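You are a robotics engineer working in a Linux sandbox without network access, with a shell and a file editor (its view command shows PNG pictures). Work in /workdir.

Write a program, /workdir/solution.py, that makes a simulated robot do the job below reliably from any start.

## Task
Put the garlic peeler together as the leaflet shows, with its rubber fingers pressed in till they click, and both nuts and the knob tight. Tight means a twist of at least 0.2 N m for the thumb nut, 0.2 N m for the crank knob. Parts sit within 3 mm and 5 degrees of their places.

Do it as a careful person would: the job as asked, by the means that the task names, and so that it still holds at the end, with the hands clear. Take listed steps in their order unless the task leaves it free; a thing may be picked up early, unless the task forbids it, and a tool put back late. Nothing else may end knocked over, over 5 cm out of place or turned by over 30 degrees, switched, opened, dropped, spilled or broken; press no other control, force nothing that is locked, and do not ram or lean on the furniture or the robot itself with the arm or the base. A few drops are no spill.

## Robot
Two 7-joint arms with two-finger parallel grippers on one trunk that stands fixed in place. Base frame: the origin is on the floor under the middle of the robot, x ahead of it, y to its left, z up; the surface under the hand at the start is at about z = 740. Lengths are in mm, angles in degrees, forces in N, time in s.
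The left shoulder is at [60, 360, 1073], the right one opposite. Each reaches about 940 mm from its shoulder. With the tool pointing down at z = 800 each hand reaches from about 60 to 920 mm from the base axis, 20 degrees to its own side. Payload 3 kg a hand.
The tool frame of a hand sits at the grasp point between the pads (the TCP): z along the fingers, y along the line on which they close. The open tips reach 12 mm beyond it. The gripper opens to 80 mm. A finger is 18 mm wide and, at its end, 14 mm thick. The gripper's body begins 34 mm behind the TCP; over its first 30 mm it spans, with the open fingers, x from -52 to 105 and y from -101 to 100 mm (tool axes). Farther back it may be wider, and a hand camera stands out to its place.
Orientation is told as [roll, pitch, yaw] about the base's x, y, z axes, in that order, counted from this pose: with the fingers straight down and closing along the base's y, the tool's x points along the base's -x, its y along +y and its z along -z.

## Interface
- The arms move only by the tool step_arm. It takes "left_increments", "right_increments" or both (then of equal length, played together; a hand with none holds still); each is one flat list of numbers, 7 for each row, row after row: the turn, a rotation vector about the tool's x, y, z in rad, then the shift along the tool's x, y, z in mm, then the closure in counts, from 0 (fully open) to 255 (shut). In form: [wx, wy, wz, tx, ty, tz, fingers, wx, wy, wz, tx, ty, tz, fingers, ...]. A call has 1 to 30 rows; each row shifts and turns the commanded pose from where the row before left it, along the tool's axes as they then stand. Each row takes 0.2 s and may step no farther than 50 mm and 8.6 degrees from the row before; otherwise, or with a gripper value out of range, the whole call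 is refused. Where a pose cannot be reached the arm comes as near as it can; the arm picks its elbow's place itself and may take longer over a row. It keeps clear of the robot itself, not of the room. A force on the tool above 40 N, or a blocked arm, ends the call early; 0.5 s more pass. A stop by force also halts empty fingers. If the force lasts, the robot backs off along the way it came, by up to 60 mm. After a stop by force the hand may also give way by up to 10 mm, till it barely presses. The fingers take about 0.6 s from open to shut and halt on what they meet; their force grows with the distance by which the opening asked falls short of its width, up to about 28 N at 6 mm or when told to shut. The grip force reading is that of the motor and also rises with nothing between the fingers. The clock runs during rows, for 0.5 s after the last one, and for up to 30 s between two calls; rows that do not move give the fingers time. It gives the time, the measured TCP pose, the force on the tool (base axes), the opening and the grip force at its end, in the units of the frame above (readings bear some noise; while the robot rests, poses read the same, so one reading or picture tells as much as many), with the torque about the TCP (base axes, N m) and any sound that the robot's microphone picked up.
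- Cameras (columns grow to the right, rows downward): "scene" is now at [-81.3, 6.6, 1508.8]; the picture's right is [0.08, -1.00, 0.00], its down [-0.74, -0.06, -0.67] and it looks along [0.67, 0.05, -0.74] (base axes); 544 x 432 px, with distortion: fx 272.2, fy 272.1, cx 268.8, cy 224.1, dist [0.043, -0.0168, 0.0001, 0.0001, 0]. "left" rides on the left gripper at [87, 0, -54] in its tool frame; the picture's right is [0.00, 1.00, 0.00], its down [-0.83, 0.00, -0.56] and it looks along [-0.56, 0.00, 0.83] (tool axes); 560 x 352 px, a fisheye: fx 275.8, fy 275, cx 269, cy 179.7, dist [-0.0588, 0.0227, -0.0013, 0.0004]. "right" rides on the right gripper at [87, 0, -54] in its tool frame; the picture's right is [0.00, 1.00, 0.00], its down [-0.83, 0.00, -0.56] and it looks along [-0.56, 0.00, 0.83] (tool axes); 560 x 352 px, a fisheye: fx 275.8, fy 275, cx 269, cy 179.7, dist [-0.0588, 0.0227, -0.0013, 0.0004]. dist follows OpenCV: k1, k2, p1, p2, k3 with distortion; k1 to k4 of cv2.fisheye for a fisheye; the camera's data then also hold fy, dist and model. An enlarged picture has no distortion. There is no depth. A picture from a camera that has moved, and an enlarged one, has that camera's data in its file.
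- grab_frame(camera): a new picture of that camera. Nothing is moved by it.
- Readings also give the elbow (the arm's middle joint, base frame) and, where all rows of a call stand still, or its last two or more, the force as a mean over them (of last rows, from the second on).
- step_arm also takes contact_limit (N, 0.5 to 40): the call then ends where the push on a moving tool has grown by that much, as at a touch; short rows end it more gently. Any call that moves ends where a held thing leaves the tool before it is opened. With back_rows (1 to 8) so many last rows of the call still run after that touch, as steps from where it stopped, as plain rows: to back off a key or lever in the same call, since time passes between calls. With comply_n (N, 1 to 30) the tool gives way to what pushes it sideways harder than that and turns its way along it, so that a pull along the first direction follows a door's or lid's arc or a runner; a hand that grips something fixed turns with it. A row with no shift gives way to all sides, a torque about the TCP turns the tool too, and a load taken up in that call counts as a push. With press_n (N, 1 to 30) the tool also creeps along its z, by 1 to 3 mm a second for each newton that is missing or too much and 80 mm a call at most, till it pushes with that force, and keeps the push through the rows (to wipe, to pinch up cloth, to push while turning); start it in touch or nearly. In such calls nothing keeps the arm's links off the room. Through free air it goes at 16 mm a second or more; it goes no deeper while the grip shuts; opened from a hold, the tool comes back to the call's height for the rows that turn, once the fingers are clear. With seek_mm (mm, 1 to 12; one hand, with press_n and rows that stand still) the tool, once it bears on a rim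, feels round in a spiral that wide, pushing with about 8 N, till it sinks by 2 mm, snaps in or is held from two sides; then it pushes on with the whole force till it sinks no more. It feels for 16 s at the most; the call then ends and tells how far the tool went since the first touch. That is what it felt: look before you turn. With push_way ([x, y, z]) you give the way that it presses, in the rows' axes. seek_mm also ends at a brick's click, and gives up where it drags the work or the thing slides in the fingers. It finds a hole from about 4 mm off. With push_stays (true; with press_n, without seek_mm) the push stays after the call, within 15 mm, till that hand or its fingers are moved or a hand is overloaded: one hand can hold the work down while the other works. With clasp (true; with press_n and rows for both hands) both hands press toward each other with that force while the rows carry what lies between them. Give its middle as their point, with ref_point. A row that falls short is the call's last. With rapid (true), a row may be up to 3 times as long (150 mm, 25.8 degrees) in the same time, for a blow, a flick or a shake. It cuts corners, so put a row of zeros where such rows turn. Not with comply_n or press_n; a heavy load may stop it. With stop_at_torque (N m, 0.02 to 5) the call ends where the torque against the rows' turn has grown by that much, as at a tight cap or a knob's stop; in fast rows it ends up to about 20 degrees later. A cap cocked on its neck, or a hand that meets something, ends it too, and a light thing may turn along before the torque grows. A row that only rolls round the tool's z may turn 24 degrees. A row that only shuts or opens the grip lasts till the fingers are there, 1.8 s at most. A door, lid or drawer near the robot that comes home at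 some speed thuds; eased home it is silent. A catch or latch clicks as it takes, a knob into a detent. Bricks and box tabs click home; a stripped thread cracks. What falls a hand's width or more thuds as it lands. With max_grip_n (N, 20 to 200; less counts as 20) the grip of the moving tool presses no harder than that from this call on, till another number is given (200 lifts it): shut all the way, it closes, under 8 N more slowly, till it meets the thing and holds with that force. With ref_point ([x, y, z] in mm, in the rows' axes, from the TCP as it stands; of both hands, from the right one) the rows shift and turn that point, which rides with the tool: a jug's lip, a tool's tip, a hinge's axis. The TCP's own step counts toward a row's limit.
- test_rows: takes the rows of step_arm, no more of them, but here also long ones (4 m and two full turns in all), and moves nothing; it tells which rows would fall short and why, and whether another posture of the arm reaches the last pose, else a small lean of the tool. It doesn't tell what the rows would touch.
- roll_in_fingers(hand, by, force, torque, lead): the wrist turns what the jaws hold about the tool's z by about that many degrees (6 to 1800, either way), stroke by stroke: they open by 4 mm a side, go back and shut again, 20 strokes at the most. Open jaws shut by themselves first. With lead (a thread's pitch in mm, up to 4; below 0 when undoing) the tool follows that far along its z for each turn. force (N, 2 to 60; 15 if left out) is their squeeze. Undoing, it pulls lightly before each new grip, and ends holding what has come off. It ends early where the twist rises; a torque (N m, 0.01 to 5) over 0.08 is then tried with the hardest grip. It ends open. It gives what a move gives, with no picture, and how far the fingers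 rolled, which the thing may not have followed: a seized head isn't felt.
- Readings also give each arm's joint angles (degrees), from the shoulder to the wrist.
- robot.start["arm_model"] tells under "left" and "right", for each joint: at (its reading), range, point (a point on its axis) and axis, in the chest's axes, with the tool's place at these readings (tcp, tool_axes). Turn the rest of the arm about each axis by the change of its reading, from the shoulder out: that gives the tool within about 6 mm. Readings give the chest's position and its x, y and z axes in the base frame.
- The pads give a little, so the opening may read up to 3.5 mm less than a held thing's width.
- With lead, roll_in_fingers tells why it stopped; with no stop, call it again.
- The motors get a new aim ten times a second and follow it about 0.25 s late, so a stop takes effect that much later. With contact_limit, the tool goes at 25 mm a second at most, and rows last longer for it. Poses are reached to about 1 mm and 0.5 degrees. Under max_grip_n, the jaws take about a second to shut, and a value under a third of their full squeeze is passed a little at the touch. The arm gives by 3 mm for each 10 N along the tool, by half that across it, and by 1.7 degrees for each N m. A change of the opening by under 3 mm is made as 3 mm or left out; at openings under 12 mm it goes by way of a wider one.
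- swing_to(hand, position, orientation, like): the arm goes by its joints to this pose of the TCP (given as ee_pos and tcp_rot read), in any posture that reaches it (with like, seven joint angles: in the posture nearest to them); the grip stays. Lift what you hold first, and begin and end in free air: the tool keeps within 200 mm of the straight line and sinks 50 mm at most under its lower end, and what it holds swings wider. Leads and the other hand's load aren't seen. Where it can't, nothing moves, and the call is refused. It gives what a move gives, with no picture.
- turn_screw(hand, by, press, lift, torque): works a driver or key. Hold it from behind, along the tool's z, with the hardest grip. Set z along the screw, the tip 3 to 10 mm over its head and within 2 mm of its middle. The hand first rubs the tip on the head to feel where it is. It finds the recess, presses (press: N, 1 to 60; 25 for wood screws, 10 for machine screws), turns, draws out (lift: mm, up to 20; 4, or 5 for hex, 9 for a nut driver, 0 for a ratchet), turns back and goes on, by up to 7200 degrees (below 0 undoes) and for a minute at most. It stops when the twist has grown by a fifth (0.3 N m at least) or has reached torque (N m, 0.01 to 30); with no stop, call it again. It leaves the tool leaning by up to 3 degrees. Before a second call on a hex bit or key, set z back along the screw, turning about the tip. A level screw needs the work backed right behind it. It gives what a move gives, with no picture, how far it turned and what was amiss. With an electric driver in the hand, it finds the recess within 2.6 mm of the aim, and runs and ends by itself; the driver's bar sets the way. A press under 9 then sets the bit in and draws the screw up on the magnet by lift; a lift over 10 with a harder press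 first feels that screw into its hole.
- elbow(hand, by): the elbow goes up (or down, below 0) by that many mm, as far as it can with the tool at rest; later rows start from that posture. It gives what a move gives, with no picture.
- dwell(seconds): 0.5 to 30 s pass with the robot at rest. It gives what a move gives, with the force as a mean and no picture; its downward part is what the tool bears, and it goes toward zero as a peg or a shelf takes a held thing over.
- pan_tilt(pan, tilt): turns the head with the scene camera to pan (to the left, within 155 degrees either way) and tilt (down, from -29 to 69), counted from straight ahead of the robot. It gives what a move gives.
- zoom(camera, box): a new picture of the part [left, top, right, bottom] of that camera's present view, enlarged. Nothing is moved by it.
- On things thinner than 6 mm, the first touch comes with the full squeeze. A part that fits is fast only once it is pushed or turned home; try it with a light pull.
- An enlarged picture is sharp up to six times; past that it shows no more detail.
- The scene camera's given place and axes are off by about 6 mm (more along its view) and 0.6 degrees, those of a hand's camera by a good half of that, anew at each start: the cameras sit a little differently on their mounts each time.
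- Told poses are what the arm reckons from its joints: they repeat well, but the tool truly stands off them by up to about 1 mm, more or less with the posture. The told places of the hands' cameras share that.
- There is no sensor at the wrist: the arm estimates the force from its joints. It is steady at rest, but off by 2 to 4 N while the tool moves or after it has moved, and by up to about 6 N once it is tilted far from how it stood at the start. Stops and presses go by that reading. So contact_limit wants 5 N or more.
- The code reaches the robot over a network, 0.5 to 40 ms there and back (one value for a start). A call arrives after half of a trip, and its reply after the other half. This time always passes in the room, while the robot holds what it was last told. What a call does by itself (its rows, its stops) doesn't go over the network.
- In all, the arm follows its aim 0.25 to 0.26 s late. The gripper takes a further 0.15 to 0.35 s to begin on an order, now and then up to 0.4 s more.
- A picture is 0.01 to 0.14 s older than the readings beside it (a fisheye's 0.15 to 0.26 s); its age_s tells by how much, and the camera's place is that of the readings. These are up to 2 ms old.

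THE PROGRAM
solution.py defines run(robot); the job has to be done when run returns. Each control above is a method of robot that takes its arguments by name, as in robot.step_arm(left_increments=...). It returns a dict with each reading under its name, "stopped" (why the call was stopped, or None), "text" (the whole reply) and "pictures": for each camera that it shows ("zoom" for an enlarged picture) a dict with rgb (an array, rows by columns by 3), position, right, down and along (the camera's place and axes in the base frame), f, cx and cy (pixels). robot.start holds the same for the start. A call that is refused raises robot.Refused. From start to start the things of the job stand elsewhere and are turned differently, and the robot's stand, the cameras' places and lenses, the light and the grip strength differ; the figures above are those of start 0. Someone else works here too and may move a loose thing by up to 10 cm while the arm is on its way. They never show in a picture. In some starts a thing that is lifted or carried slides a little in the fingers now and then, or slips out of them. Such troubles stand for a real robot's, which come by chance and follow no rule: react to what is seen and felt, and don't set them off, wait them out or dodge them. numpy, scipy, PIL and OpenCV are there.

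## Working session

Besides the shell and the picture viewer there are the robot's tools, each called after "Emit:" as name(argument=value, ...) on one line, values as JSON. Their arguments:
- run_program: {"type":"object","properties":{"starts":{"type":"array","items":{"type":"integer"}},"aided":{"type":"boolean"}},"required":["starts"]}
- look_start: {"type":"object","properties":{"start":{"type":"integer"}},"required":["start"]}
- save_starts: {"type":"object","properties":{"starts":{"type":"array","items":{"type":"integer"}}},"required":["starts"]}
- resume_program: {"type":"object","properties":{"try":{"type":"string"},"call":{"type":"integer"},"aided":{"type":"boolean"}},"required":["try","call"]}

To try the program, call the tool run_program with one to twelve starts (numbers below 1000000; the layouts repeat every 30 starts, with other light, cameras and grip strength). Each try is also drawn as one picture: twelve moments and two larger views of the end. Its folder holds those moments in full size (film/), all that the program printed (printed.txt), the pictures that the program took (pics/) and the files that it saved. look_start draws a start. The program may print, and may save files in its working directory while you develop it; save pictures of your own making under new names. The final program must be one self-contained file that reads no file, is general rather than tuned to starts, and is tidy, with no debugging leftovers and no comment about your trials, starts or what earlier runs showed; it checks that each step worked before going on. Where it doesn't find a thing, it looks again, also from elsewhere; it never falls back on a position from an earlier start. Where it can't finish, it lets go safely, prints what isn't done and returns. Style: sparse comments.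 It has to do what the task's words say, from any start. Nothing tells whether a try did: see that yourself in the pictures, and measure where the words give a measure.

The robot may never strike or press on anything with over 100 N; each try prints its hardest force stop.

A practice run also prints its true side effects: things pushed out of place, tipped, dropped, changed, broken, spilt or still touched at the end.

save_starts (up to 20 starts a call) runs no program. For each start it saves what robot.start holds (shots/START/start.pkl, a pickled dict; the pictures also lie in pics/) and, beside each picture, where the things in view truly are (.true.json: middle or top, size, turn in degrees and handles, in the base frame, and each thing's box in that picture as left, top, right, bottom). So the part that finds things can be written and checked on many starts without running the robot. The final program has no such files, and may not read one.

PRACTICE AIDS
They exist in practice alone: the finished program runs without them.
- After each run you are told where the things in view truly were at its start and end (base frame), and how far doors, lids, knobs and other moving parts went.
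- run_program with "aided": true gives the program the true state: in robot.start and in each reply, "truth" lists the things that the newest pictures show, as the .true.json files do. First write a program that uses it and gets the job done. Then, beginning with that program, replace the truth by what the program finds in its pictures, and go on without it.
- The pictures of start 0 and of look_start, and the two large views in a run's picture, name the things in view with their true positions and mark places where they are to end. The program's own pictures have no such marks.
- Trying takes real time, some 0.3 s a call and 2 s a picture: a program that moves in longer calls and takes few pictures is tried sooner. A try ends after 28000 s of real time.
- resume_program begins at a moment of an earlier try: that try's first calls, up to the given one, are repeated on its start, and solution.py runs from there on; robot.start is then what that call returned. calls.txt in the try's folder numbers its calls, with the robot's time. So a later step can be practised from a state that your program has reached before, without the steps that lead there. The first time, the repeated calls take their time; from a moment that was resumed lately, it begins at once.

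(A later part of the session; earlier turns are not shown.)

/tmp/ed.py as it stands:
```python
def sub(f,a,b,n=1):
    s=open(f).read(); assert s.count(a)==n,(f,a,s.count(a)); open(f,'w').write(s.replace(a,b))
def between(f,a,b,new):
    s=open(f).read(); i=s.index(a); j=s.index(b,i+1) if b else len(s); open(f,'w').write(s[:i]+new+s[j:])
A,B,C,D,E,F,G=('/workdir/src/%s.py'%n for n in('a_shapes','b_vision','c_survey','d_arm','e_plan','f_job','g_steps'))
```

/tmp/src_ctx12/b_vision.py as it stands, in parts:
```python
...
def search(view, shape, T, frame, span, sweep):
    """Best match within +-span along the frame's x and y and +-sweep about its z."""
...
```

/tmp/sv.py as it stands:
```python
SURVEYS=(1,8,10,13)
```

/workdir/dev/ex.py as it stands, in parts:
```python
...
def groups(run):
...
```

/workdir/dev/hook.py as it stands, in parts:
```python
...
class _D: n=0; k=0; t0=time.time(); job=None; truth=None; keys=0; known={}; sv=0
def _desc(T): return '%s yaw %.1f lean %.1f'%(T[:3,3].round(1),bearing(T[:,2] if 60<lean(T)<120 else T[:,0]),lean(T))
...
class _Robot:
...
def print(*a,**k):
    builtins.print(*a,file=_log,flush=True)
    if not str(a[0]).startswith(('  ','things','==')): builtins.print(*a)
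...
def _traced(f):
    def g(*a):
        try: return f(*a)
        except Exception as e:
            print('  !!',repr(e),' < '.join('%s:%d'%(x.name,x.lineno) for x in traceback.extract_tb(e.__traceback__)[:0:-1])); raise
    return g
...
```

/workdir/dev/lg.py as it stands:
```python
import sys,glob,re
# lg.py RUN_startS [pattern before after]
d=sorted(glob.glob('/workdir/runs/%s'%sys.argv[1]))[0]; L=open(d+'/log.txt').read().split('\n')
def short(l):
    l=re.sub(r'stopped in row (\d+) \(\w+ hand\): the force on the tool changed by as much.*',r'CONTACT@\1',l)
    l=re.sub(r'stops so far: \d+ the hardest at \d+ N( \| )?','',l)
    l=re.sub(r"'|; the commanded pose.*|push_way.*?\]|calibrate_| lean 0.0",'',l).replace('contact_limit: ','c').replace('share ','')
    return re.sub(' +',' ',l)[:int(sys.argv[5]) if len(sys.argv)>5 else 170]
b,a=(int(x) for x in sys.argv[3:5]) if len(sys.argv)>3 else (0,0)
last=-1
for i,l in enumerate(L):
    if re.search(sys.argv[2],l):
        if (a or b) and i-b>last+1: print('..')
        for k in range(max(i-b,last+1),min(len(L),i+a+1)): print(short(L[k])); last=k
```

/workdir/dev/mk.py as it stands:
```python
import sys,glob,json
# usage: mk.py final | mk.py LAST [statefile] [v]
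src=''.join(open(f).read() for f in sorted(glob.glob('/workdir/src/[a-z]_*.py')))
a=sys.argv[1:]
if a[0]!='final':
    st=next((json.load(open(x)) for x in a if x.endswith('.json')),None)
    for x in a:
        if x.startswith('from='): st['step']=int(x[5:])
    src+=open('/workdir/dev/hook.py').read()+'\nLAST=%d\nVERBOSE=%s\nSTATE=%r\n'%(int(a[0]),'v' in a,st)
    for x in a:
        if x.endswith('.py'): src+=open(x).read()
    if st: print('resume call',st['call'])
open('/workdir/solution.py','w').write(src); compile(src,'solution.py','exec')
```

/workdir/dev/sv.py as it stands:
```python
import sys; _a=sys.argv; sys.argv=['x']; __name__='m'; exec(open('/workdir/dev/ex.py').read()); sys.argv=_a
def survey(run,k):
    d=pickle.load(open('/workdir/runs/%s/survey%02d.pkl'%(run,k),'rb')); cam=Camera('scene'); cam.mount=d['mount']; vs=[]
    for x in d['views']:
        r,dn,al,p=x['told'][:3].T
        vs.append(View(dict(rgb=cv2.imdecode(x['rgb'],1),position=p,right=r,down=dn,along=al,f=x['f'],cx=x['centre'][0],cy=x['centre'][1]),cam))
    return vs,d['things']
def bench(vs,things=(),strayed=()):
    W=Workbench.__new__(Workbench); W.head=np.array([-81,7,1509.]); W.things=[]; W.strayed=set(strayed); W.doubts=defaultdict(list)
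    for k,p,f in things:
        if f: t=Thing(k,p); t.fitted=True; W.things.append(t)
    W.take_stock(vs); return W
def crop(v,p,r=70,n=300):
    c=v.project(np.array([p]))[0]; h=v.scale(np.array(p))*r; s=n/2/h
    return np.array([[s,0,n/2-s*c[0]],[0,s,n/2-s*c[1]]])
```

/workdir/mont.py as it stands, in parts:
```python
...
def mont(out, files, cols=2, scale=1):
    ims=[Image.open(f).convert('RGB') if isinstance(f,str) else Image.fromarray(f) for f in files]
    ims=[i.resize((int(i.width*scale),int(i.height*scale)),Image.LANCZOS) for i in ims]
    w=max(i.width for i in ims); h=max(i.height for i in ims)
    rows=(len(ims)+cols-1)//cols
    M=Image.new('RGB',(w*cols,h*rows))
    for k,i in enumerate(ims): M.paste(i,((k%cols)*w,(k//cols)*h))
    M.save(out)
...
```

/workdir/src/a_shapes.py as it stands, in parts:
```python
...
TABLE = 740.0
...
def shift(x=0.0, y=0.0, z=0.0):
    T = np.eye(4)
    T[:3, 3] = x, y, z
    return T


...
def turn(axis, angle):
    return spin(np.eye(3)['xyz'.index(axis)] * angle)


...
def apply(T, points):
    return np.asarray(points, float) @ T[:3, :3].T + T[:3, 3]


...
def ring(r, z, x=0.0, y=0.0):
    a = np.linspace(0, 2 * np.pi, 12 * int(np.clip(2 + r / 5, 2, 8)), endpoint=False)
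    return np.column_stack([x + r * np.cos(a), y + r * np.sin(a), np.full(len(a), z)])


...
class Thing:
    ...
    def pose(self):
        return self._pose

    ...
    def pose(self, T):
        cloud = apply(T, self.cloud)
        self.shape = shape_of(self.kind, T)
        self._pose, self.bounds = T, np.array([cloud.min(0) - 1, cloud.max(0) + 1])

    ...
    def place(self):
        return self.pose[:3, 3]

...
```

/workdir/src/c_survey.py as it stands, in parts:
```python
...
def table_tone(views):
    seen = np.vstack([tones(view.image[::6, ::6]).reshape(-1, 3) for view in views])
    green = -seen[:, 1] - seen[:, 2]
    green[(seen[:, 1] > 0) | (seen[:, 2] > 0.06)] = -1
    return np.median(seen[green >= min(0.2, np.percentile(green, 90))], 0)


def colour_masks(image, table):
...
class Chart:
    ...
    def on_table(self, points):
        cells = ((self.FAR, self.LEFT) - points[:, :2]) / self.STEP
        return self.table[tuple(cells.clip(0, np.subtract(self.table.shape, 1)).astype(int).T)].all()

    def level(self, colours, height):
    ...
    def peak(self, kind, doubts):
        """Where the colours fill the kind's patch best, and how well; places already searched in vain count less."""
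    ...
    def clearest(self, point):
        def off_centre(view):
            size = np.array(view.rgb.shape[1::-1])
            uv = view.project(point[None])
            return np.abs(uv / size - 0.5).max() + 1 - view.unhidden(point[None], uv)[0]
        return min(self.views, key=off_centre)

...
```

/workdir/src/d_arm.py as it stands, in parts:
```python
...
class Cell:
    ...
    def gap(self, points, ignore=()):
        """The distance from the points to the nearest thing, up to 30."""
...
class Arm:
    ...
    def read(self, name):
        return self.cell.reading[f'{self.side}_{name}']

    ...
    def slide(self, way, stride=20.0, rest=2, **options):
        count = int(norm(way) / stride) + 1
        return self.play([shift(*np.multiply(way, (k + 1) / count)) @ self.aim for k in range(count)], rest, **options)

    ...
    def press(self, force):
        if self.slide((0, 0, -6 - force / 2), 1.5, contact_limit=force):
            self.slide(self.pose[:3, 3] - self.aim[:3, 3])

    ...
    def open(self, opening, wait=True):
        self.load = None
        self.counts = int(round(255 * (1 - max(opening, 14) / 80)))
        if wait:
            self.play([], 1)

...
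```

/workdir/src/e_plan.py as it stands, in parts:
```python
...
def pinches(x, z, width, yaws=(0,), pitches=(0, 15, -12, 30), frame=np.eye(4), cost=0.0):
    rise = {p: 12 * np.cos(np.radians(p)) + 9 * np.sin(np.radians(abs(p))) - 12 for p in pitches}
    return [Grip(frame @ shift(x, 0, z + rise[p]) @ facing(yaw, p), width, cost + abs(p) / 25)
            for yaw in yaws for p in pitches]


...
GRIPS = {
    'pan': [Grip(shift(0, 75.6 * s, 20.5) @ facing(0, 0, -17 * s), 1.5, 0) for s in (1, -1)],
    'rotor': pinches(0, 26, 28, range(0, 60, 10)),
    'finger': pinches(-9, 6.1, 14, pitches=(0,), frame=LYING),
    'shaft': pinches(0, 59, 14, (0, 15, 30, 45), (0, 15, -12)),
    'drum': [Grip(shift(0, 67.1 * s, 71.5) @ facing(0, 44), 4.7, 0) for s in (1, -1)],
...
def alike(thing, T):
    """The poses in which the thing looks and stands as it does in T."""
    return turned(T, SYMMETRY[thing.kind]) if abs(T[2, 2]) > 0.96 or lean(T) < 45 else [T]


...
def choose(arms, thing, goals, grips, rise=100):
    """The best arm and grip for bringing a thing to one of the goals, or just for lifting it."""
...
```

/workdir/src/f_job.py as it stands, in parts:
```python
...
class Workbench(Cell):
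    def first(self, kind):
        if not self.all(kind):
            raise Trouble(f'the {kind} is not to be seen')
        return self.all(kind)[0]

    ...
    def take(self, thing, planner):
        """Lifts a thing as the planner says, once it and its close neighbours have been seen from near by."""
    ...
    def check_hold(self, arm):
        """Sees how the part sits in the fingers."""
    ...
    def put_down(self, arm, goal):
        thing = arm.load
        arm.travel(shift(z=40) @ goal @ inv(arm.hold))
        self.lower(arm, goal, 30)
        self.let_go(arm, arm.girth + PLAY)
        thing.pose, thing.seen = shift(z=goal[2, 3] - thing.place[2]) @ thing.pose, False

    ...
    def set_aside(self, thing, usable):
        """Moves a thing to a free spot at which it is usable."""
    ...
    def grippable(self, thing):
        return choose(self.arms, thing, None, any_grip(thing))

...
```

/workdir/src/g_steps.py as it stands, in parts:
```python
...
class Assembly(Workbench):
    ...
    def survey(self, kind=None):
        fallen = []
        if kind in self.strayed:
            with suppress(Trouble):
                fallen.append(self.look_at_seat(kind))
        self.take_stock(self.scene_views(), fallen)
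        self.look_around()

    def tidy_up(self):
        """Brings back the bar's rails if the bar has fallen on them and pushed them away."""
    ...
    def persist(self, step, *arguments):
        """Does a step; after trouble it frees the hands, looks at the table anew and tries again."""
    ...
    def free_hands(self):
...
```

```bash
cd /workdir; cat > dev/x_three.py <<'EOF'

def run(robot):
    robot=_Robot(robot); job=_D.job=Assembly(robot)
    def say(*a): print('X',*a,'real %.0f'%(time.time()-_D.t0))
    job.persist(_traced(job.get_bearings))
    def drum():
        d=job.first('drum'); home=d.pose; B=job.first('block').pose
        for x,y in ((-45,70),(-45,-70),(-115,0),(-80,70),(-80,-70),(-20,80),(-20,-80)):
            T=B@shift(x,y,21); T=shift(*T[:3,3])
            if job.gap(apply(shift(z=-19)@T,d.cloud),[d,job.first('block')])>6 and choose(job.arms,d,alike(d,T),GRIPS['drum']): break
        else: return say('no place for drum')
        plan=job.take(d,lambda arms:choose(arms,d,alike(d,T),GRIPS['drum']))
        job.put_down(plan.arm,plan.goal@plan.grip.tool@plan.arm.hold)
        job.strayed.add('drum'); job.free_hands(); job.survey('drum')
        d=job.first('drum'); say('drum surveyed',_desc(d.pose))
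        plan=job.take(d,lambda arms:choose(arms,d,alike(d,home),GRIPS['drum'])); say('drum taken',_desc(d.origin))
        job.check_hold(plan.arm)
        job.put_down(plan.arm,plan.goal@plan.grip.tool@plan.arm.hold); job.free_hands(); job.survey()
    def rails():
        b=job.first('bar'); job.set_aside(b,lambda:job.grippable(b)); job.free_hands()
        r=job.first('rails'); job.strayed.add('bar')
        for a in range(0,360,30):
            T=shift(*40*turn('z',a)[:3,0])@r.pose@turn('z',12)
            if job.gap(apply(T,r.cloud),[r])>14 and choose(job.arms,r,alike(r,T),pinches(55,14,44,(0,180))): break
        else: return say('no place for rails')
        r.origin=T; say('rails at',_desc(r.pose),'to',_desc(T))
        job.tidy_up(); job.free_hands(); job.survey(); say('rails now',_desc(job.first('rails').pose))
    def tamp():
        for k in('pan','rotor'): job.persist(_traced(job.fit),k)
        press=Arm.press
        def lazy(arm,force):
            if not arm.load: press(arm,force)
        Arm.press=lazy
        for k in range(2): job.persist(_traced(job.fit),'finger'); say('finger snapped',job.snapped)
        job.free_hands()
    for f in (drum,rails,tamp):
        try: f()
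        except Exception: print('X fail',f.__name__,traceback.format_exc()[-600:]); job.free_hands(); job.survey()
EOF
python dev/mk.py 16 dev/x_three.py
```

```text
(no output)
```

Emit:
run_program(starts=[101,98,75], aided=true)

```text
start 101: the program ran to its end; ended at 397 s after 216 calls; force stops 0; side effects: none; picture: runs/039_start101/film.png
truly, at the start (base frame, mm): peeler base middle [630.0, 108.0, 798.0], turned -96.0 degrees; skin pan middle [615.0, 402.0, 751.0], turned -146.0 degrees; peeler rotor middle [379.0, 345.0, 757.0], turned 71.0 degrees; drive shaft middle [390.0, -197.0, 790.0], turned -90.0 degrees; peeling drum middle [605.0, -224.0, 776.0], turned 82.0 degrees; bearing bar middle [487.0, 67.0, 757.0], turned -88.0 degrees; brass bush middle [303.0, 134.0, 749.0], turned 101.0 degrees; peeler crank middle [442.0, 474.0, 764.0], turned -2.0 degrees; rubber finger middle [329.0, -128.0, 747.0], turned 102.0 degrees; rubber finger middle [414.0, -242.0, 747.0], turned -145.0 degrees; rubber finger middle [538.0, -55.0, 747.0], turned -104.0 degrees; rubber finger middle [295.0, -212.0, 747.0], turned 70.0 degrees; rubber finger middle [424.0, -283.0, 747.0], turned -144.0 degrees; rubber finger middle [320.0, -42.0, 747.0], turned 157.0 degrees; thumb nut middle [364.0, 225.0, 748.0], turned -156.0 degrees; thumb nut middle [498.0, 224.0, 748.0], turned 4.0 degrees
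truly, at the end (base frame, mm): peeler base middle [630.0, 108.0, 798.0], turned -96.0 degrees; skin pan middle [630.0, 107.0, 766.0], turned 173.0 degrees; peeler rotor middle [630.0, 108.0, 782.0], turned 97.0 degrees; drive shaft middle [390.0, -197.0, 790.0], turned -90.0 degrees; peeling drum middle [605.0, -224.0, 776.0], turned 82.0 degrees; bearing bar middle [486.0, 68.0, 757.0], turned -88.0 degrees; brass bush middle [303.0, 134.0, 749.0], turned 101.0 degrees; peeler crank middle [442.0, 474.0, 764.0], turned -2.0 degrees; rubber finger middle [329.0, -128.0, 747.0], turned 102.0 degrees; rubber finger middle [414.0, -242.0, 747.0], turned -145.0 degrees; rubber finger middle [667.0, 92.0, 788.0], turned 99.0 degrees; rubber finger middle [295.0, -212.0, 747.0], turned 70.0 degrees; rubber finger middle [424.0, -283.0, 747.0], turned -144.0 degrees; rubber finger middle [663.0, 133.0, 787.0], turned 63.0 degrees; thumb nut middle [364.0, 225.0, 748.0], turned -156.0 degrees; thumb nut middle [498.0, 224.0, 748.0], turned 4.0 degrees
X no place for drum real 57
X fail rails ion.py", line 1450, in grasp
    arm.slide((0, 0, 25), 6, 0)
    ~~~~~~~~~^^^^^^^^^^^^^^^^^^
  File "solution.py", line 908, in slide
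    return self.play([shift(*np.multiply(way, (k + 1) / count)) @ self.aim for k in range(count)], rest, **options)
           ~~~~~~~~~^^^^^^^^^^^^^^^^^^^^^^^^^^^^^^^^^^^^^^^^^^^^^^^^^^^^^^^^^^^^^^^^^^^^^^^^^^^^^^^^^^^^^^^^^^^^^^^
  File "solution.py", line 883, in play
    self.check_load()
    ~~~~~~~~~~~~~~~^^
  File "solution.py", line 895, in check_load
    raise Lost(thing, 'slipped out of the fingers')
<run_path>.Lost: the bar slipped out of the fingers

X finger snapped True real 279
Not done: a finger has not clicked
X finger snapped False real 372

start 98: the program ran to its end; ended at 458 s after 247 calls; force stops 0; side effects: none; picture: runs/039_start98/film.png
truly, at the start (base frame, mm): peeler base middle [712.0, 94.0, 798.0], turned -92.0 degrees; skin pan middle [714.0, 388.0, 751.0], turned 154.0 degrees; peeler rotor middle [474.0, 347.0, 757.0], turned 12.0 degrees; drive shaft middle [500.0, -190.0, 790.0], turned -88.0 degrees; peeling drum middle [682.0, -166.0, 776.0], turned -88.0 degrees; bearing bar middle [576.0, 94.0, 757.0], turned -92.0 degrees; brass bush middle [418.0, 210.0, 749.0], turned 46.0 degrees; peeler crank middle [465.0, 471.0, 764.0], turned -175.0 degrees; rubber finger middle [616.0, 253.0, 747.0], turned -167.0 degrees; rubber finger middle [500.0, 18.0, 747.0], turned 145.0 degrees; rubber finger middle [443.0, -122.0, 747.0], turned -112.0 degrees; rubber finger middle [556.0, -150.0, 747.0], turned -40.0 degrees; rubber finger middle [389.0, -79.0, 747.0], turned 134.0 degrees; rubber finger middle [416.0, -29.0, 747.0], turned -105.0 degrees; thumb nut middle [486.0, 166.0, 748.0], turned 169.0 degrees; thumb nut middle [429.0, 34.0, 748.0], turned 126.0 degrees
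truly, at the end (base frame, mm): peeler base middle [712.0, 94.0, 798.0], turned -92.0 degrees; skin pan middle [711.0, 94.0, 766.0], turned 105.0 degrees; peeler rotor middle [711.0, 95.0, 782.0], turned -38.0 degrees; drive shaft middle [500.0, -190.0, 790.0], turned -88.0 degrees; peeling drum middle [693.0, -225.0, 776.0], turned -88.0 degrees; bearing bar middle [510.0, -300.0, 745.0], turned 180.0 degrees; brass bush middle [418.0, 210.0, 749.0], turned 46.0 degrees; peeler crank middle [465.0, 471.0, 764.0], turned -175.0 degrees; rubber finger middle [616.0, 253.0, 747.0], turned -167.0 degrees; rubber finger middle [749.0, 110.0, 787.0], turned -134.0 degrees; rubber finger middle [443.0, -122.0, 747.0], turned -112.0 degrees; rubber finger middle [556.0, -150.0, 747.0], turned -40.0 degrees; rubber finger middle [744.0, 70.0, 787.0], turned -57.0 degrees; rubber finger middle [416.0, -29.0, 747.0], turned -105.0 degrees; thumb nut middle [486.0, 166.0, 748.0], turned 169.0 degrees; thumb nut middle [429.0, 34.0, 748.0], turned 126.0 degrees
X no place for drum real 63
X rails at [575.   94.5 740.5] yaw 88.2 lean 0.0 to [575.  134.5 740.5] yaw 100.2 lean 0.0 real 108
X rails now [575.7 135.3 741. ] yaw 100.0 lean 0.4 real 176
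X finger snapped True real 345
X finger snapped True real 438

start 75: the program ran to its end; ended at 560 s after 285 calls; force stops 0; side effects: none; picture: runs/039_start75/film.png
truly, at the start (base frame, mm): peeler base middle [707.0, 45.0, 798.0], turned -79.0 degrees; skin pan middle [721.0, 377.0, 751.0], turned -123.0 degrees; peeler rotor middle [507.0, 308.0, 757.0], turned 97.0 degrees; drive shaft middle [496.0, -187.0, 790.0], turned -89.0 degrees; peeling drum middle [650.0, -238.0, 776.0], turned 87.0 degrees; bearing bar middle [579.0, 89.0, 757.0], turned -93.0 degrees; brass bush middle [504.0, 202.0, 749.0], turned -34.0 degrees; peeler crank middle [544.0, 531.0, 764.0], turned 50.0 degrees; rubber finger middle [621.0, -129.0, 747.0], turned 57.0 degrees; rubber finger middle [473.0, 126.0, 747.0], turned -4.0 degrees; rubber finger middle [403.0, -245.0, 747.0], turned 1.0 degrees; rubber finger middle [450.0, 3.0, 747.0], turned 18.0 degrees; rubber finger middle [401.0, -54.0, 747.0], turned -98.0 degrees; rubber finger middle [501.0, -269.0, 747.0], turned 103.0 degrees; thumb nut middle [664.0, 212.0, 748.0], turned -5.0 degrees; thumb nut middle [580.0, -70.0, 748.0], turned -50.0 degrees
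truly, at the end (base frame, mm): peeler base middle [707.0, 45.0, 798.0], turned -79.0 degrees; skin pan middle [707.0, 45.0, 766.0], turned 146.0 degrees; peeler rotor middle [707.0, 45.0, 782.0], turned 82.0 degrees; drive shaft middle [496.0, -187.0, 790.0], turned -89.0 degrees; peeling drum middle [650.0, -238.0, 776.0], turned 87.0 degrees; bearing bar middle [542.0, -360.0, 745.0], turned 180.0 degrees; brass bush middle [504.0, 202.0, 749.0], turned -34.0 degrees; peeler crank middle [544.0, 531.0, 764.0], turned 50.0 degrees; rubber finger middle [621.0, -129.0, 747.0], turned 57.0 degrees; rubber finger middle [745.0, 61.0, 787.0], turned 172.0 degrees; rubber finger middle [740.0, 20.0, 787.0], turned 108.0 degrees; rubber finger middle [450.0, 3.0, 747.0], turned 18.0 degrees; rubber finger middle [441.0, -99.0, 747.0], turned -25.0 degrees; rubber finger middle [501.0, -269.0, 747.0], turned 103.0 degrees; thumb nut middle [664.0, 212.0, 748.0], turned -5.0 degrees; thumb nut middle [580.0, -70.0, 748.0], turned -50.0 degrees
X no place for drum real 64
X rails at [578.5  87.7 740.4] yaw 86.6 lean 0.0 to [578.5 127.7 740.4] yaw 98.6 lean 0.0 real 105
X rails now [578.7 128.7 739.9] yaw -81.2 lean 0.1 real 167
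Trouble: the finger is not where it was
X finger snapped True real 399
X finger snapped True real 514
```

```bash
cd /workdir; for s in 101 98; do python dev/lg.py 039_start$s 'pressed snap' 7 0 190 | tail -18; echo; done
```

```text
..
 TRUTH {name: rubber finger, centre: [666.0, 124.0, 804.0], yaw: 55.0, tilt: 2, foot_top_z: [784.0, 824.0]}
 [36] r check_hold finger 0.92 d[ 1.2 -0. -0.6] r[-0.2 -0.8 -0.1] -> [666.1 126.3 784.1] yaw -126.0 lean 1.2
 #150 t278 r {c9} p[668.1 126.8 801.8] e[0.6 0.2 1.5] F[0 1 4] w12.9 
 > lower left [ 0.3 0.4 -0.3] tilt 0.4 F[0.4, 1.3, 3.8]
 TRUTH {name: rubber finger, centre: [667.0, 125.0, 788.0], yaw: 51.0, tilt: 0, foot_top_z: [768.0, 808.0]}
 TRUTH {name: rubber finger, centre: [668.0, 126.0, 785.0], yaw: 51.0, tilt: 4, foot_top_z: [764.0, 805.0]}
 #154 t286 r {c31} p[670.1 128.1 817.5] e[2.6 1.5 12.8] F[1 2 19] w0.0 heard: snap
 > pressed snap True z -99.0 F[-1.4, 1.1, 2.5]
..
 [46] r check_hold finger 0.68 d[-0.2 -0. 0. ] r[-0.1 0.1 -0.4] -> [666.2 91.4 783.3] yaw -68.9 lean 0.6
 #205 t373 r {c9} p[667.3 90.6 801.2] e[0.0 1.4 1.0] F[0 0 3] w12.9 
 > lower left [ 0.5 0.4 -0.3] tilt 0.5 F[0.3, -0.1, 3.0]
 TRUTH {name: rubber finger, centre: [667.0, 91.0, 788.0], yaw: 106.0, tilt: 0, foot_top_z: [768.0, 808.0]}
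 TRUTH {name: rubber finger, centre: [669.0, 92.0, 785.0], yaw: 105.0, tilt: 4, foot_top_z: [765.0, 806.0]}
 #209 t381 r {c31} p[669.4 91.3 817.9] e[2.1 2.1 13.5] F[-1 -1 20] w0.0 
Not done: a finger has not clicked
 > pressed snap False z -99.0 F[0.0, 0.0, 2.8]

..
 TRUTH {name: rubber finger, centre: [748.0, 113.0, 803.0], yaw: -124.0, tilt: 0, foot_top_z: [783.0, 823.0]}
 [40] l check_hold finger 1.00 d[ 0.7 0. -0.4] r[ 0.1 -0.4 -0. ] -> [748.6 111.5 783.4] yaw 57.6 lean 0.7
 #188 t347 l {c9} p[748.4 112.2 801.3] e[0.7 0.2 1.7] F[2 0 3] w12.9 
 > lower left [0.4 0.2 0.2] tilt 0.2 F[1.9, 0.4, 2.8]
 TRUTH {name: rubber finger, centre: [748.0, 113.0, 788.0], yaw: -130.0, tilt: 0, foot_top_z: [768.0, 808.0]}
 TRUTH {name: rubber finger, centre: [750.0, 113.0, 784.0], yaw: -130.0, tilt: 5, foot_top_z: [764.0, 805.0]}
 #192 t355 l {c31} p[751.3 112.8 817.2] e[3.6 0.8 13.2] F[1 2 20] w0.0 heard: snap
 > pressed snap True z -99.0 F[0.5, -1.1, -0.1]
..
 TRUTH {name: rubber finger, centre: [749.0, 78.0, 803.0], yaw: -40.0, tilt: 1, foot_top_z: [783.0, 824.0]}
 [49] l check_hold finger 0.60 d[-0.1 -0.1 0.1] r[ 0. -0.1 0.4] -> [749.8 76.5 783.1] yaw 127.9 lean 0.6
 #237 t437 l {c9} p[749.8 77.5 801.5] e[0.3 -0.1 0.4] F[0 -1 3] w12.9 
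 > lower left [ 0.3 -0.1 -0.5] tilt 0.1 F[-0.4, -0.6, 2.6]
 TRUTH {name: rubber finger, centre: [749.0, 79.0, 788.0], yaw: -41.0, tilt: 0, foot_top_z: [768.0, 808.0]}
 TRUTH {name: rubber finger, centre: [751.0, 79.0, 785.0], yaw: -41.0, tilt: 4, foot_top_z: [764.0, 805.0]}
 #241 t445 l {c31} p[752.5 76.4 817.6] e[3.0 -1.2 12.1] F[-1 0 17] w0.0 heard: snap
 > pressed snap True z -99.0 F[-0.1, 0.3, 1.7]
```

```bash
cd /workdir; grep -h "contact_limit': \(31\|28\|20\|18\|12\)}" runs/03[78]_start*/log.txt | python -c "
import sys,re,collections,numpy as np
R=collections.defaultdict(list)
for l in sys.stdin:
    m=re.search(r\"limit': (\d+)\} p\[(\S+) (\S+) (\S+)\] e\[(\S+) (\S+) (\S+)\] F\[(\S+) (\S+) (\S+)\] w(\S+)\",l)
    g=list(map(float,m.groups())); key=(int(g[0]),int(round(g[10]/3)*3),'stop' if 'stopped' in l else 'ranout')
    R[key].append((g[6],g[9],'snap' in l))
for k in sorted(R):
    a=np.array(R[k],float); print(k,len(a),'e',np.percentile(a[:,0],[0,50,100]).round(1),'F',np.percentile(a[:,1],[0,50,100]).round(),'snap',int(a[:,2].sum()))
"
```

```text
(12, 36, 'stop') 3 e [12. 12. 12.] F [-1.  1.  3.] snap 0
(12, 39, 'stop') 17 e [11.9 12.  13.2] F [-2.  1.  3.] snap 0
(18, 12, 'ranout') 1 e [13.2 13.2 13.2] F [19. 19. 19.] snap 1
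(18, 12, 'stop') 124 e [12.5 14.7 19.3] F [-1.  2.  5.] snap 111
(18, 27, 'stop') 24 e [14.9 16.  17.3] F [-3.  1.  3.] snap 0
(20, 12, 'stop') 11 e [15.7 17.5 18. ] F [-4.  1.  2.] snap 0
(20, 15, 'stop') 10 e [15.5 17.3 18. ] F [-1.  1.  3.] snap 0
(20, 24, 'stop') 17 e [15.7 16.  18.5] F [-2.  0.  6.] snap 0
(20, 27, 'stop') 3 e [15.9 17.3 18.3] F [1. 2. 3.] snap 0
(28, 27, 'ranout') 1 e [13.4 13.4 13.4] F [23. 23. 23.] snap 0
(28, 27, 'stop') 19 e [13.9 20.  20.1] F [-2.  2.  4.] snap 0
(31, 12, 'ranout') 6 e [15.  17.  18.6] F [27. 31. 33.] snap 5
(31, 12, 'stop') 4 e [17.  18.7 19.7] F [0. 3. 5.] snap 3
(31, 15, 'ranout') 1 e [9.6 9.6 9.6] F [25. 25. 25.] snap 1
(31, 15, 'stop') 2 e [15.  15.7 16.4] F [3. 4. 5.] snap 2
(31, 18, 'ranout') 7 e [14.3 14.6 16.4] F [22. 27. 31.] snap 0
(31, 18, 'stop') 13 e [14.4 16.2 16.7] F [1. 3. 6.] snap 0
```

```bash
cd /workdir; python - <<'EOF'
exec(open('/tmp/ed.py').read())
sub(D,"if self.slide((0, 0, -6 - force / 2), 1.5, contact_limit=force):","if self.slide((0, 0, -6 - 0.9 * force), 1.5, contact_limit=force):")
s=open('dev/x_three.py').read()
i=s.index("        for x,y in ((-45"); j=s.index("        else: return say('no place for drum')")
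s=s[:i]+'''        cands=[(job.first('pan'),shift(*job.first('pan').place)@turn('z',a)@shift(112,0,23)) for a in range(0,360,20)]+[(job.first('base'),job.first('base').pose@shift(x,y,15)) for x in (0,15,-15) for y in (100,-100)]
        for sup,T in cands:
            T=shift(*T[:3,3])
            if job.top.on_table(ring(90,TABLE,*T[:2,3])) and job.gap(apply(shift(z=TABLE-T[2,3])@T,d.cloud),[d,sup])>5 and choose(job.arms,d,alike(d,T),GRIPS['drum']): break
'''+s[j:]
s=s.replace("(drum,rails,tamp)","(drum,tamp)")
open('dev/x_three.py','w').write(s)
EOF
python dev/mk.py 16 dev/x_three.py
```

```text
(no output)
```

Emit:
run_program(starts=[101,75], aided=true)

```text
start 101: the program ran to its end; ended at 1114 s after 565 calls; force stops 0; side effects: none; picture: runs/040_start101/film.png
truly, at the start (base frame, mm): peeler base middle [630.0, 108.0, 798.0], turned -96.0 degrees; skin pan middle [615.0, 402.0, 751.0], turned -146.0 degrees; peeler rotor middle [379.0, 345.0, 757.0], turned 71.0 degrees; drive shaft middle [390.0, -197.0, 790.0], turned -90.0 degrees; peeling drum middle [605.0, -224.0, 776.0], turned 82.0 degrees; bearing bar middle [487.0, 67.0, 757.0], turned -88.0 degrees; brass bush middle [303.0, 134.0, 749.0], turned 101.0 degrees; peeler crank middle [442.0, 474.0, 764.0], turned -2.0 degrees; rubber finger middle [329.0, -128.0, 747.0], turned 102.0 degrees; rubber finger middle [414.0, -242.0, 747.0], turned -145.0 degrees; rubber finger middle [538.0, -55.0, 747.0], turned -104.0 degrees; rubber finger middle [295.0, -212.0, 747.0], turned 70.0 degrees; rubber finger middle [424.0, -283.0, 747.0], turned -144.0 degrees; rubber finger middle [320.0, -42.0, 747.0], turned 157.0 degrees; thumb nut middle [364.0, 225.0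, 748.0], turned -156.0 degrees; thumb nut middle [498.0, 224.0, 748.0], turned 4.0 degrees
truly, at the end (base frame, mm): peeler base middle [630.0, 108.0, 798.0], turned -96.0 degrees; skin pan middle [675.0, 91.0, 776.0], turned 175.0 degrees; peeler rotor middle [379.0, 345.0, 757.0], turned 71.0 degrees; drive shaft middle [390.0, -197.0, 790.0], turned -90.0 degrees; peeling drum middle [607.0, -221.0, 776.0], turned 97.0 degrees; bearing bar middle [487.0, 67.0, 757.0], turned -88.0 degrees; brass bush middle [303.0, 134.0, 749.0], turned 101.0 degrees; peeler crank middle [442.0, 474.0, 764.0], turned -2.0 degrees; rubber finger middle [329.0, -128.0, 747.0], turned 102.0 degrees; rubber finger middle [414.0, -242.0, 747.0], turned -145.0 degrees; rubber finger middle [538.0, -55.0, 747.0], turned -104.0 degrees; rubber finger middle [295.0, -212.0, 747.0], turned 70.0 degrees; rubber finger middle [424.0, -283.0, 747.0], turned -144.0 degrees; rubber finger middle [320.0, -42.0, 747.0], turned 157.0 degrees; thumb nut middle [364.0, 225.0, 748.0], turned -156.0 degrees; thumb nut middle [498.0, 224.0, 748.0], turned 4.0 degrees
X drum surveyed [734.4 410.4 740. ] yaw 6.9 lean 0.0 real 131
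X drum taken [714.4 403.4 753.7] yaw -87.1 lean 10.9 real 154
Trouble: the pan slipped out of the fingers
Trouble: a pan is not to be seen
Trouble: a pan is not to be seen
Trouble: a pan is not to be seen
Trouble: a pan is not to be seen
Trouble: a pan is not to be seen
Trouble: a pan is not to be seen
Trouble: a pan is not to be seen
Trouble: a pan is not to be seen
Trouble: a pan is not to be seen
Trouble: a pan is not to be seen
Trouble: a pan is not to be seen
X fail tamp Traceback (most recent call last):
  File "solution.py", line 2125, in run
    try: f()
         ~^^
  File "solution.py", line 2117, in tamp
    for k in('pan','rotor'): job.persist(_traced(job.fit),k)
                             ~~~~~~~~~~~^^^^^^^^^^^^^^^^^^^^
  File "solution.py", line 1931, in persist
    raise Trouble('giving up')
<run_path>.Trouble: giving up

start 75: the program ran to its end; ended at 532 s after 265 calls; force stops 0; side effects: none; picture: runs/040_start75/film.png
truly, at the start (base frame, mm): peeler base middle [707.0, 45.0, 798.0], turned -79.0 degrees; skin pan middle [721.0, 377.0, 751.0], turned -123.0 degrees; peeler rotor middle [507.0, 308.0, 757.0], turned 97.0 degrees; drive shaft middle [496.0, -187.0, 790.0], turned -89.0 degrees; peeling drum middle [650.0, -238.0, 776.0], turned 87.0 degrees; bearing bar middle [579.0, 89.0, 757.0], turned -93.0 degrees; brass bush middle [504.0, 202.0, 749.0], turned -34.0 degrees; peeler crank middle [544.0, 531.0, 764.0], turned 50.0 degrees; rubber finger middle [621.0, -129.0, 747.0], turned 57.0 degrees; rubber finger middle [473.0, 126.0, 747.0], turned -4.0 degrees; rubber finger middle [403.0, -245.0, 747.0], turned 1.0 degrees; rubber finger middle [450.0, 3.0, 747.0], turned 18.0 degrees; rubber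 finger middle [401.0, -54.0, 747.0], turned -98.0 degrees; rubber finger middle [501.0, -269.0, 747.0], turned 103.0 degrees; thumb nut middle [664.0, 212.0, 748.0], turned -5.0 degrees; thumb nut middle [580.0, -70.0, 748.0], turned -50.0 degrees
truly, at the end (base frame, mm): peeler base middle [707.0, 45.0, 798.0], turned -79.0 degrees; skin pan middle [708.0, 45.0, 766.0], turned 158.0 degrees; peeler rotor middle [707.0, 45.0, 782.0], turned 61.0 degrees; drive shaft middle [496.0, -187.0, 790.0], turned -89.0 degrees; peeling drum middle [834.0, 442.0, 776.0], turned -155.0 degrees; bearing bar middle [579.0, 89.0, 757.0], turned -93.0 degrees; brass bush middle [504.0, 202.0, 749.0], turned -34.0 degrees; peeler crank middle [544.0, 531.0, 764.0], turned 50.0 degrees; rubber finger middle [748.0, 45.0, 787.0], turned -135.0 degrees; rubber finger middle [473.0, 126.0, 747.0], turned -4.0 degrees; rubber finger middle [403.0, -245.0, 747.0], turned 1.0 degrees; rubber finger middle [450.0, 3.0, 747.0], turned 18.0 degrees; rubber finger middle [401.0, -54.0, 747.0], turned -98.0 degrees; rubber finger middle [727.0, 81.0, 787.0], turned -79.0 degrees; thumb nut middle [664.0, 212.0, 748.0], turned -5.0 degrees; thumb nut middle [580.0, -70.0, 748.0], turned -50.0 degrees
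X drum surveyed [829.  472.4 740. ] yaw -3.3 lean 0.0 real 134
X drum taken [797.8 450.1 753.8] yaw -73.4 lean 10.8 real 156
X fail drum Traceback (most recent call last):
  File "solution.py", line 2125, in run
    try: f()
         ~^^
  File "solution.py", line 2105, in drum
    job.check_hold(plan.arm)
    ~~~~~~~~~~~~~~^^^^^^^^^^
  File "solution.py", line 1472, in check_hold
    raise Trouble(f'the {thing.kind} has slid in the hand')
<run_path>.Trouble: the drum has slid in the hand

Trouble: the rotor is not where it was
X finger snapped True real 443
X finger snapped True real 536
```

```bash
cd /workdir; python dev/lg.py 040_start101 'pan slipped' 5 32 170 | head -48; python dev/lg.py 040_start75 'drum taken' 9 7 170; cat > /tmp/d3.py <<'EOF'
exec(open('/workdir/dev/sv.py').read())
vs,things=survey('040_start101',5)
W=bench(vs,things,['pan']); print([(t.kind,t.place.round()) for t in W.things if t.kind in ('base','pan')],W.top.peak('pan',()))
p=np.array([660,95,770.]); v=W.top.clearest(p); M=crop(v,p,160,480)
masks=colour_masks(v.image,table_tone(vs))
ims=[cv2.warpAffine(v.rgb,M,(480,480)),cv2.warpAffine(np.dstack([masks['grey'],masks['white'],masks['black']]).astype(np.uint8)*255,M,(480,480))]
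L=W.top.level(['grey'],22); c=((1060-660)//2,(800-95)//2)
ims.append(cv2.resize((np.dstack([L[c[0]-80:c[0]+80,c[1]-80:c[1]+80]]*3)*255).astype(np.uint8),(480,480)))
mont('/workdir/v/a.png',ims,3)
EOF
timeout 100 python /tmp/d3.py
```

```text
..
 TRUTH {name: skin pan, centre: [672.0, 84.0, 861.0], yaw: 173.0, tilt: 0, foot_top_z: [850.0, 873.0]}
 [47] l spot boss 0.90 d[-0. -0. -0.1] r[-0. 0. -0.] -> [629.1 107.6 739.9] yaw 83.8
 TRUTH {name: skin pan, centre: [675.0, 91.0, 776.0], yaw: 175.0, tilt: 22, foot_top_z: [735.0, 817.0]}
 #117 t236 l p[554.4 114.9 823.2] e[-0.4 -0.4 10.0] F[0 0 1] w0.0 stopped in row 3 (left hand): the held thing left the tool
 travel failed: goal [552. -26. 813. -2. -16. -25.] at [552. -26. 823. -2. -16. -24.] joints [31.3, 23.5, -7.0, 135.4, -23.4, 6.1, -47.4] strain 0.01
 !! Lost(the pan slipped out of the fingers) check_load:895 < play:883 < travel:987 < _trav:2080 < insert:1741 < fit:1860
Trouble: the pan slipped out of the fingers
 [48] l spot pan 0.33 d[-5.7 -5.1 0.8] r[ 2.1 0.8 -0. ] -> [633.6 101.4 754.8] yaw 83.9 lean 2.2
 [49] l spot pan 0.31 d[-8.4 -2. 3.4] r[-0.9 0.7 -0. ] -> [630.6 99. 757.1] yaw 83.9 lean 7.2
 [50] l spot pan 0.31 d[-22.5 -10.9 2.5] r[ 0.4 3.1 -0. ] -> [637. 84.1 757.9] yaw 83.4 lean 8.2
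 [51] l spot pan 0.34 d[ 0.1 -4.4 1.9] r[ 2.9 -1.4 -0. ] -> [633.5 107.4 755.9] yaw 83.8 lean 7.2
 [52] l spot pan 0.32 d[-14.4 -6.7 -1.1] r[0.2 0.6 0. ] -> [634.3 92.9 750.9] yaw 83.8 lean 7.4
 [53] l spot pan 0.32 d[-5.4 2.8 0.9] r[ 1.3 1. -0. ] -> [625.8 102.5 760.9] yaw 83.9 lean 1.7
 [54] l spot pan 0.35 d[-3.2 -2.5 1. ] r[-1.9 2.7 0. ] -> [631.4 104.1 760.6] yaw 84.2 lean 6.7
 [55] l spot pan 0.27 d[-22.1 -10.3 -1.4] r[-0.4 -0.1 0. ] -> [637. 84.5 760. ] yaw 83.9 lean 8.4
 [56] l spot pan 0.29 d[1.1 3. 0.3] r[ 0.4 0.6 -0. ] -> [626.2 109. 760.1] yaw 83.8 lean 8.6
 [57] l spot pan 0.33 d[-18.3 0.9 1.2] r[ 0.9 0.3 -0. ] -> [626.2 89.5 758.7] yaw 83.8 lean 7.7
 [58] l spot pan 0.29 d[-23.5 -6.4 0.4] r[-1.3 -0.5 0. ] -> [632.9 83.5 766.4] yaw 83.9 lean 1.4
 [59] l spot pan 0.28 d[-3.1 -1.3 -2. ] r[-0.4 2.1 -0. ] -> [629.8 104.4 763.8] yaw 84.1 lean 7.9
 [60] l spot pan 0.24 d[-17.8 -4.9 0.4] r[ 1.7 1.5 -0. ] -> [631.9 89.4 767.1] yaw 83.7 lean 6.4
 [61] l spot pan 0.28 d[-16. -4.3 -0.6] r[0.7 2.3 0. ] -> [631.7 91.3 767.6] yaw 83.9 lean 10.3
 [62] l spot pan 0.24 d[-25.6 -20.2 -0.5] r[ 1.3 1. -0. ] -> [646.5 80.3 761.9] yaw 83.9 lean 7.1
 #125 t258 dwell r {seconds: 0.5} p[250.1 -698.9 1102.0] e[0.1 1.1 2.0] F[0 0 1] w80.2 
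 > things [(leaflet, [751, -31]), (base, [630, 109]), (bar, [486, 68]), (rails, [486, 68]), (block, [390, -134]), (shaft, [390, -196]), (rotor, [378, 344]), (drum, [608, 
 !! Trouble(a pan is not to be seen) fetch:1645 < fit:1858
Trouble: a pan is not to be seen
 [63] l spot pan 0.33 d[-6.6 -4. 0.5] r[1.9 1.3 0. ] -> [633.7 101.8 754.5] yaw 83.9 lean 2.3
 [64] l spot pan 0.31 d[-13. -1.8 1.6] r[-1.6 -1. -0. ] -> [631.1 95.7 755.4] yaw 83.7 lean 6.5
 [65] l spot pan 0.28 d[-25.1 -10.1 2. ] r[-0.4 0.9 -0. ] -> [637.5 82.8 757.4] yaw 83.7 lean 8.5
 [66] l spot pan 0.30 d[-1.8 -4. -0. ] r[ 2. -1.4 -0. ] -> [634.3 106.7 754.2] yaw 83.8 lean 6.9
 [67] l spot pan 0.35 d[-18.5 -5.7 -0.2] r[ 1.3 -1.2 -0. ] -> [634.2 90.1 751.3] yaw 83.8 lean 9.3
 [68] l spot pan 0.27 d[-6.9 4.5 0.3] r[-0.1 1. 0. ] -> [625.3 102.4 760.3] yaw 83.8 lean 1.0
 [69] l spot pan 0.38 d[-3.8 -1.3 1. ] r[-1.9 2.8 -0. ] -> [631.5 104.9 760.8] yaw 84.2 lean 6.7
 [70] l spot pan 0.30 d[-23.7 -8.8 -0.1] r[ 0.7 -0.2 0. ] -> [636.6 84.3 761.1] yaw 83.9 lean 7.3
 [71] l spot pan 0.32 d[-1.8 3.4 1.1] r[ 2.3 -1.8 0. ] -> [626.9 107.6 761.4] yaw 83.8 lean 6.6
 [72] l spot pan 0.27 d[-20. 0.3 0.6] r[ 1.9 -0.3 -0. ] -> [628. 89.1 757.8] yaw 83.8 lean 8.5
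 [73] l spot pan 0.32 d[-25.6 -5.7 -0.4] r[-2. -2.3 0. ] -> [633.4 82.8 765.6] yaw 83.9 lean 3.0
 [74] l spot pan 0.30 d[-6.6 0.9 -0.9] r[0.3 0.3 0. ] -> [628.7 102.4 765.3] yaw 83.9 lean 8.3
 [75] l spot pan 0.28 d[-19.7 -6.2 -1.1] r[ 2.4 0.4 -0. ] -> [634.6 88.6 765.7] yaw 83.8 lean 5.6
..
X drum surveyed [829. 472.4 740. ] yaw -3.3 real 134
 [36] l spot drum 0.46 d[-20.6 -14.4 0.3] r[-0. 0. -0.] -> [808.3 458. 740.3] yaw -3.3
 [37] l examine drum 0.45 d[-20.6 -14.4 1.3] r[-0. 0. 0.] -> [808.4 458. 741.3] yaw -3.3
 [38] l examine drum 0.78 d[-8.3 -6.5 1.9] r[ -1.5 2.6 121.1] -> [797.5 450.4 753.1] yaw 121.2 lean 10.5
 [39] l examine drum 0.77 d[ 1.4 -1.6 -4.5] r[ -1.5 -7.5 139.2] -> [797.2 449.5 754. ] yaw 139.4 lean 11.2
 [40] l spot drum 0.86 d[0.5 0.2 0.2] r[-0. 0. 0.] -> [798. 450.3 753.5] yaw -73.5 lean 10.6
 both 0.82 d[-0. 0. 0.2] -> [797.8 450.1 753.8] yaw -73.4 lean 10.8
 #72 t164 l {c9} p[744.2 441.5 835.9] e[0.7 0.1 0.8] F[-2 -1 2] w14.2 
 > grasp drum [798. 450. 754.] w1.4/4.7 cost 0.0 gap 28.0
X drum taken [797.8 450.1 753.8] yaw -73.4 lean 10.8 real 156
 [41] l check_hold drum 0.20 d[ 0.2 -4.3 -0. ] r[ 0.5 -1. 2.9] -> [791.3 444.6 791.7] yaw -75.0 lean 13.4
 [42] l check_hold drum 0.31 d[ 1.5 8.6 -0.1] r[ 0.4 0.2 20.9] -> [802.7 431.9 793.5] yaw -69.4 lean 27.7
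 [43] l check_hold drum 0.30 d[6.5 8.4 0.4] r[ 0.5 0.3 20.5] -> [802.1 433.2 789. ] yaw -69.5 lean 27.4
 [44] l check_hold drum 0.33 d[8.7 9.4 0.7] r[ 0.7 0.3 18.1] -> [800.6 436. 780.5] yaw -69.7 lean 25.2
 [45] l check_hold drum 0.38 d[-7.6 6.2 -0.7] r[-0.3 -0.1 -4.8] -> [795.8 455.5 759.2] yaw -74.4 lean 9.3
X fail drum Traceback (most recent call last):
 File "solution.py", line 2125, in run
[('base', array([630., 109., 740.]))] (0.14998194575309753, array([ 280., -474.,  740.]), np.int64(0))
```

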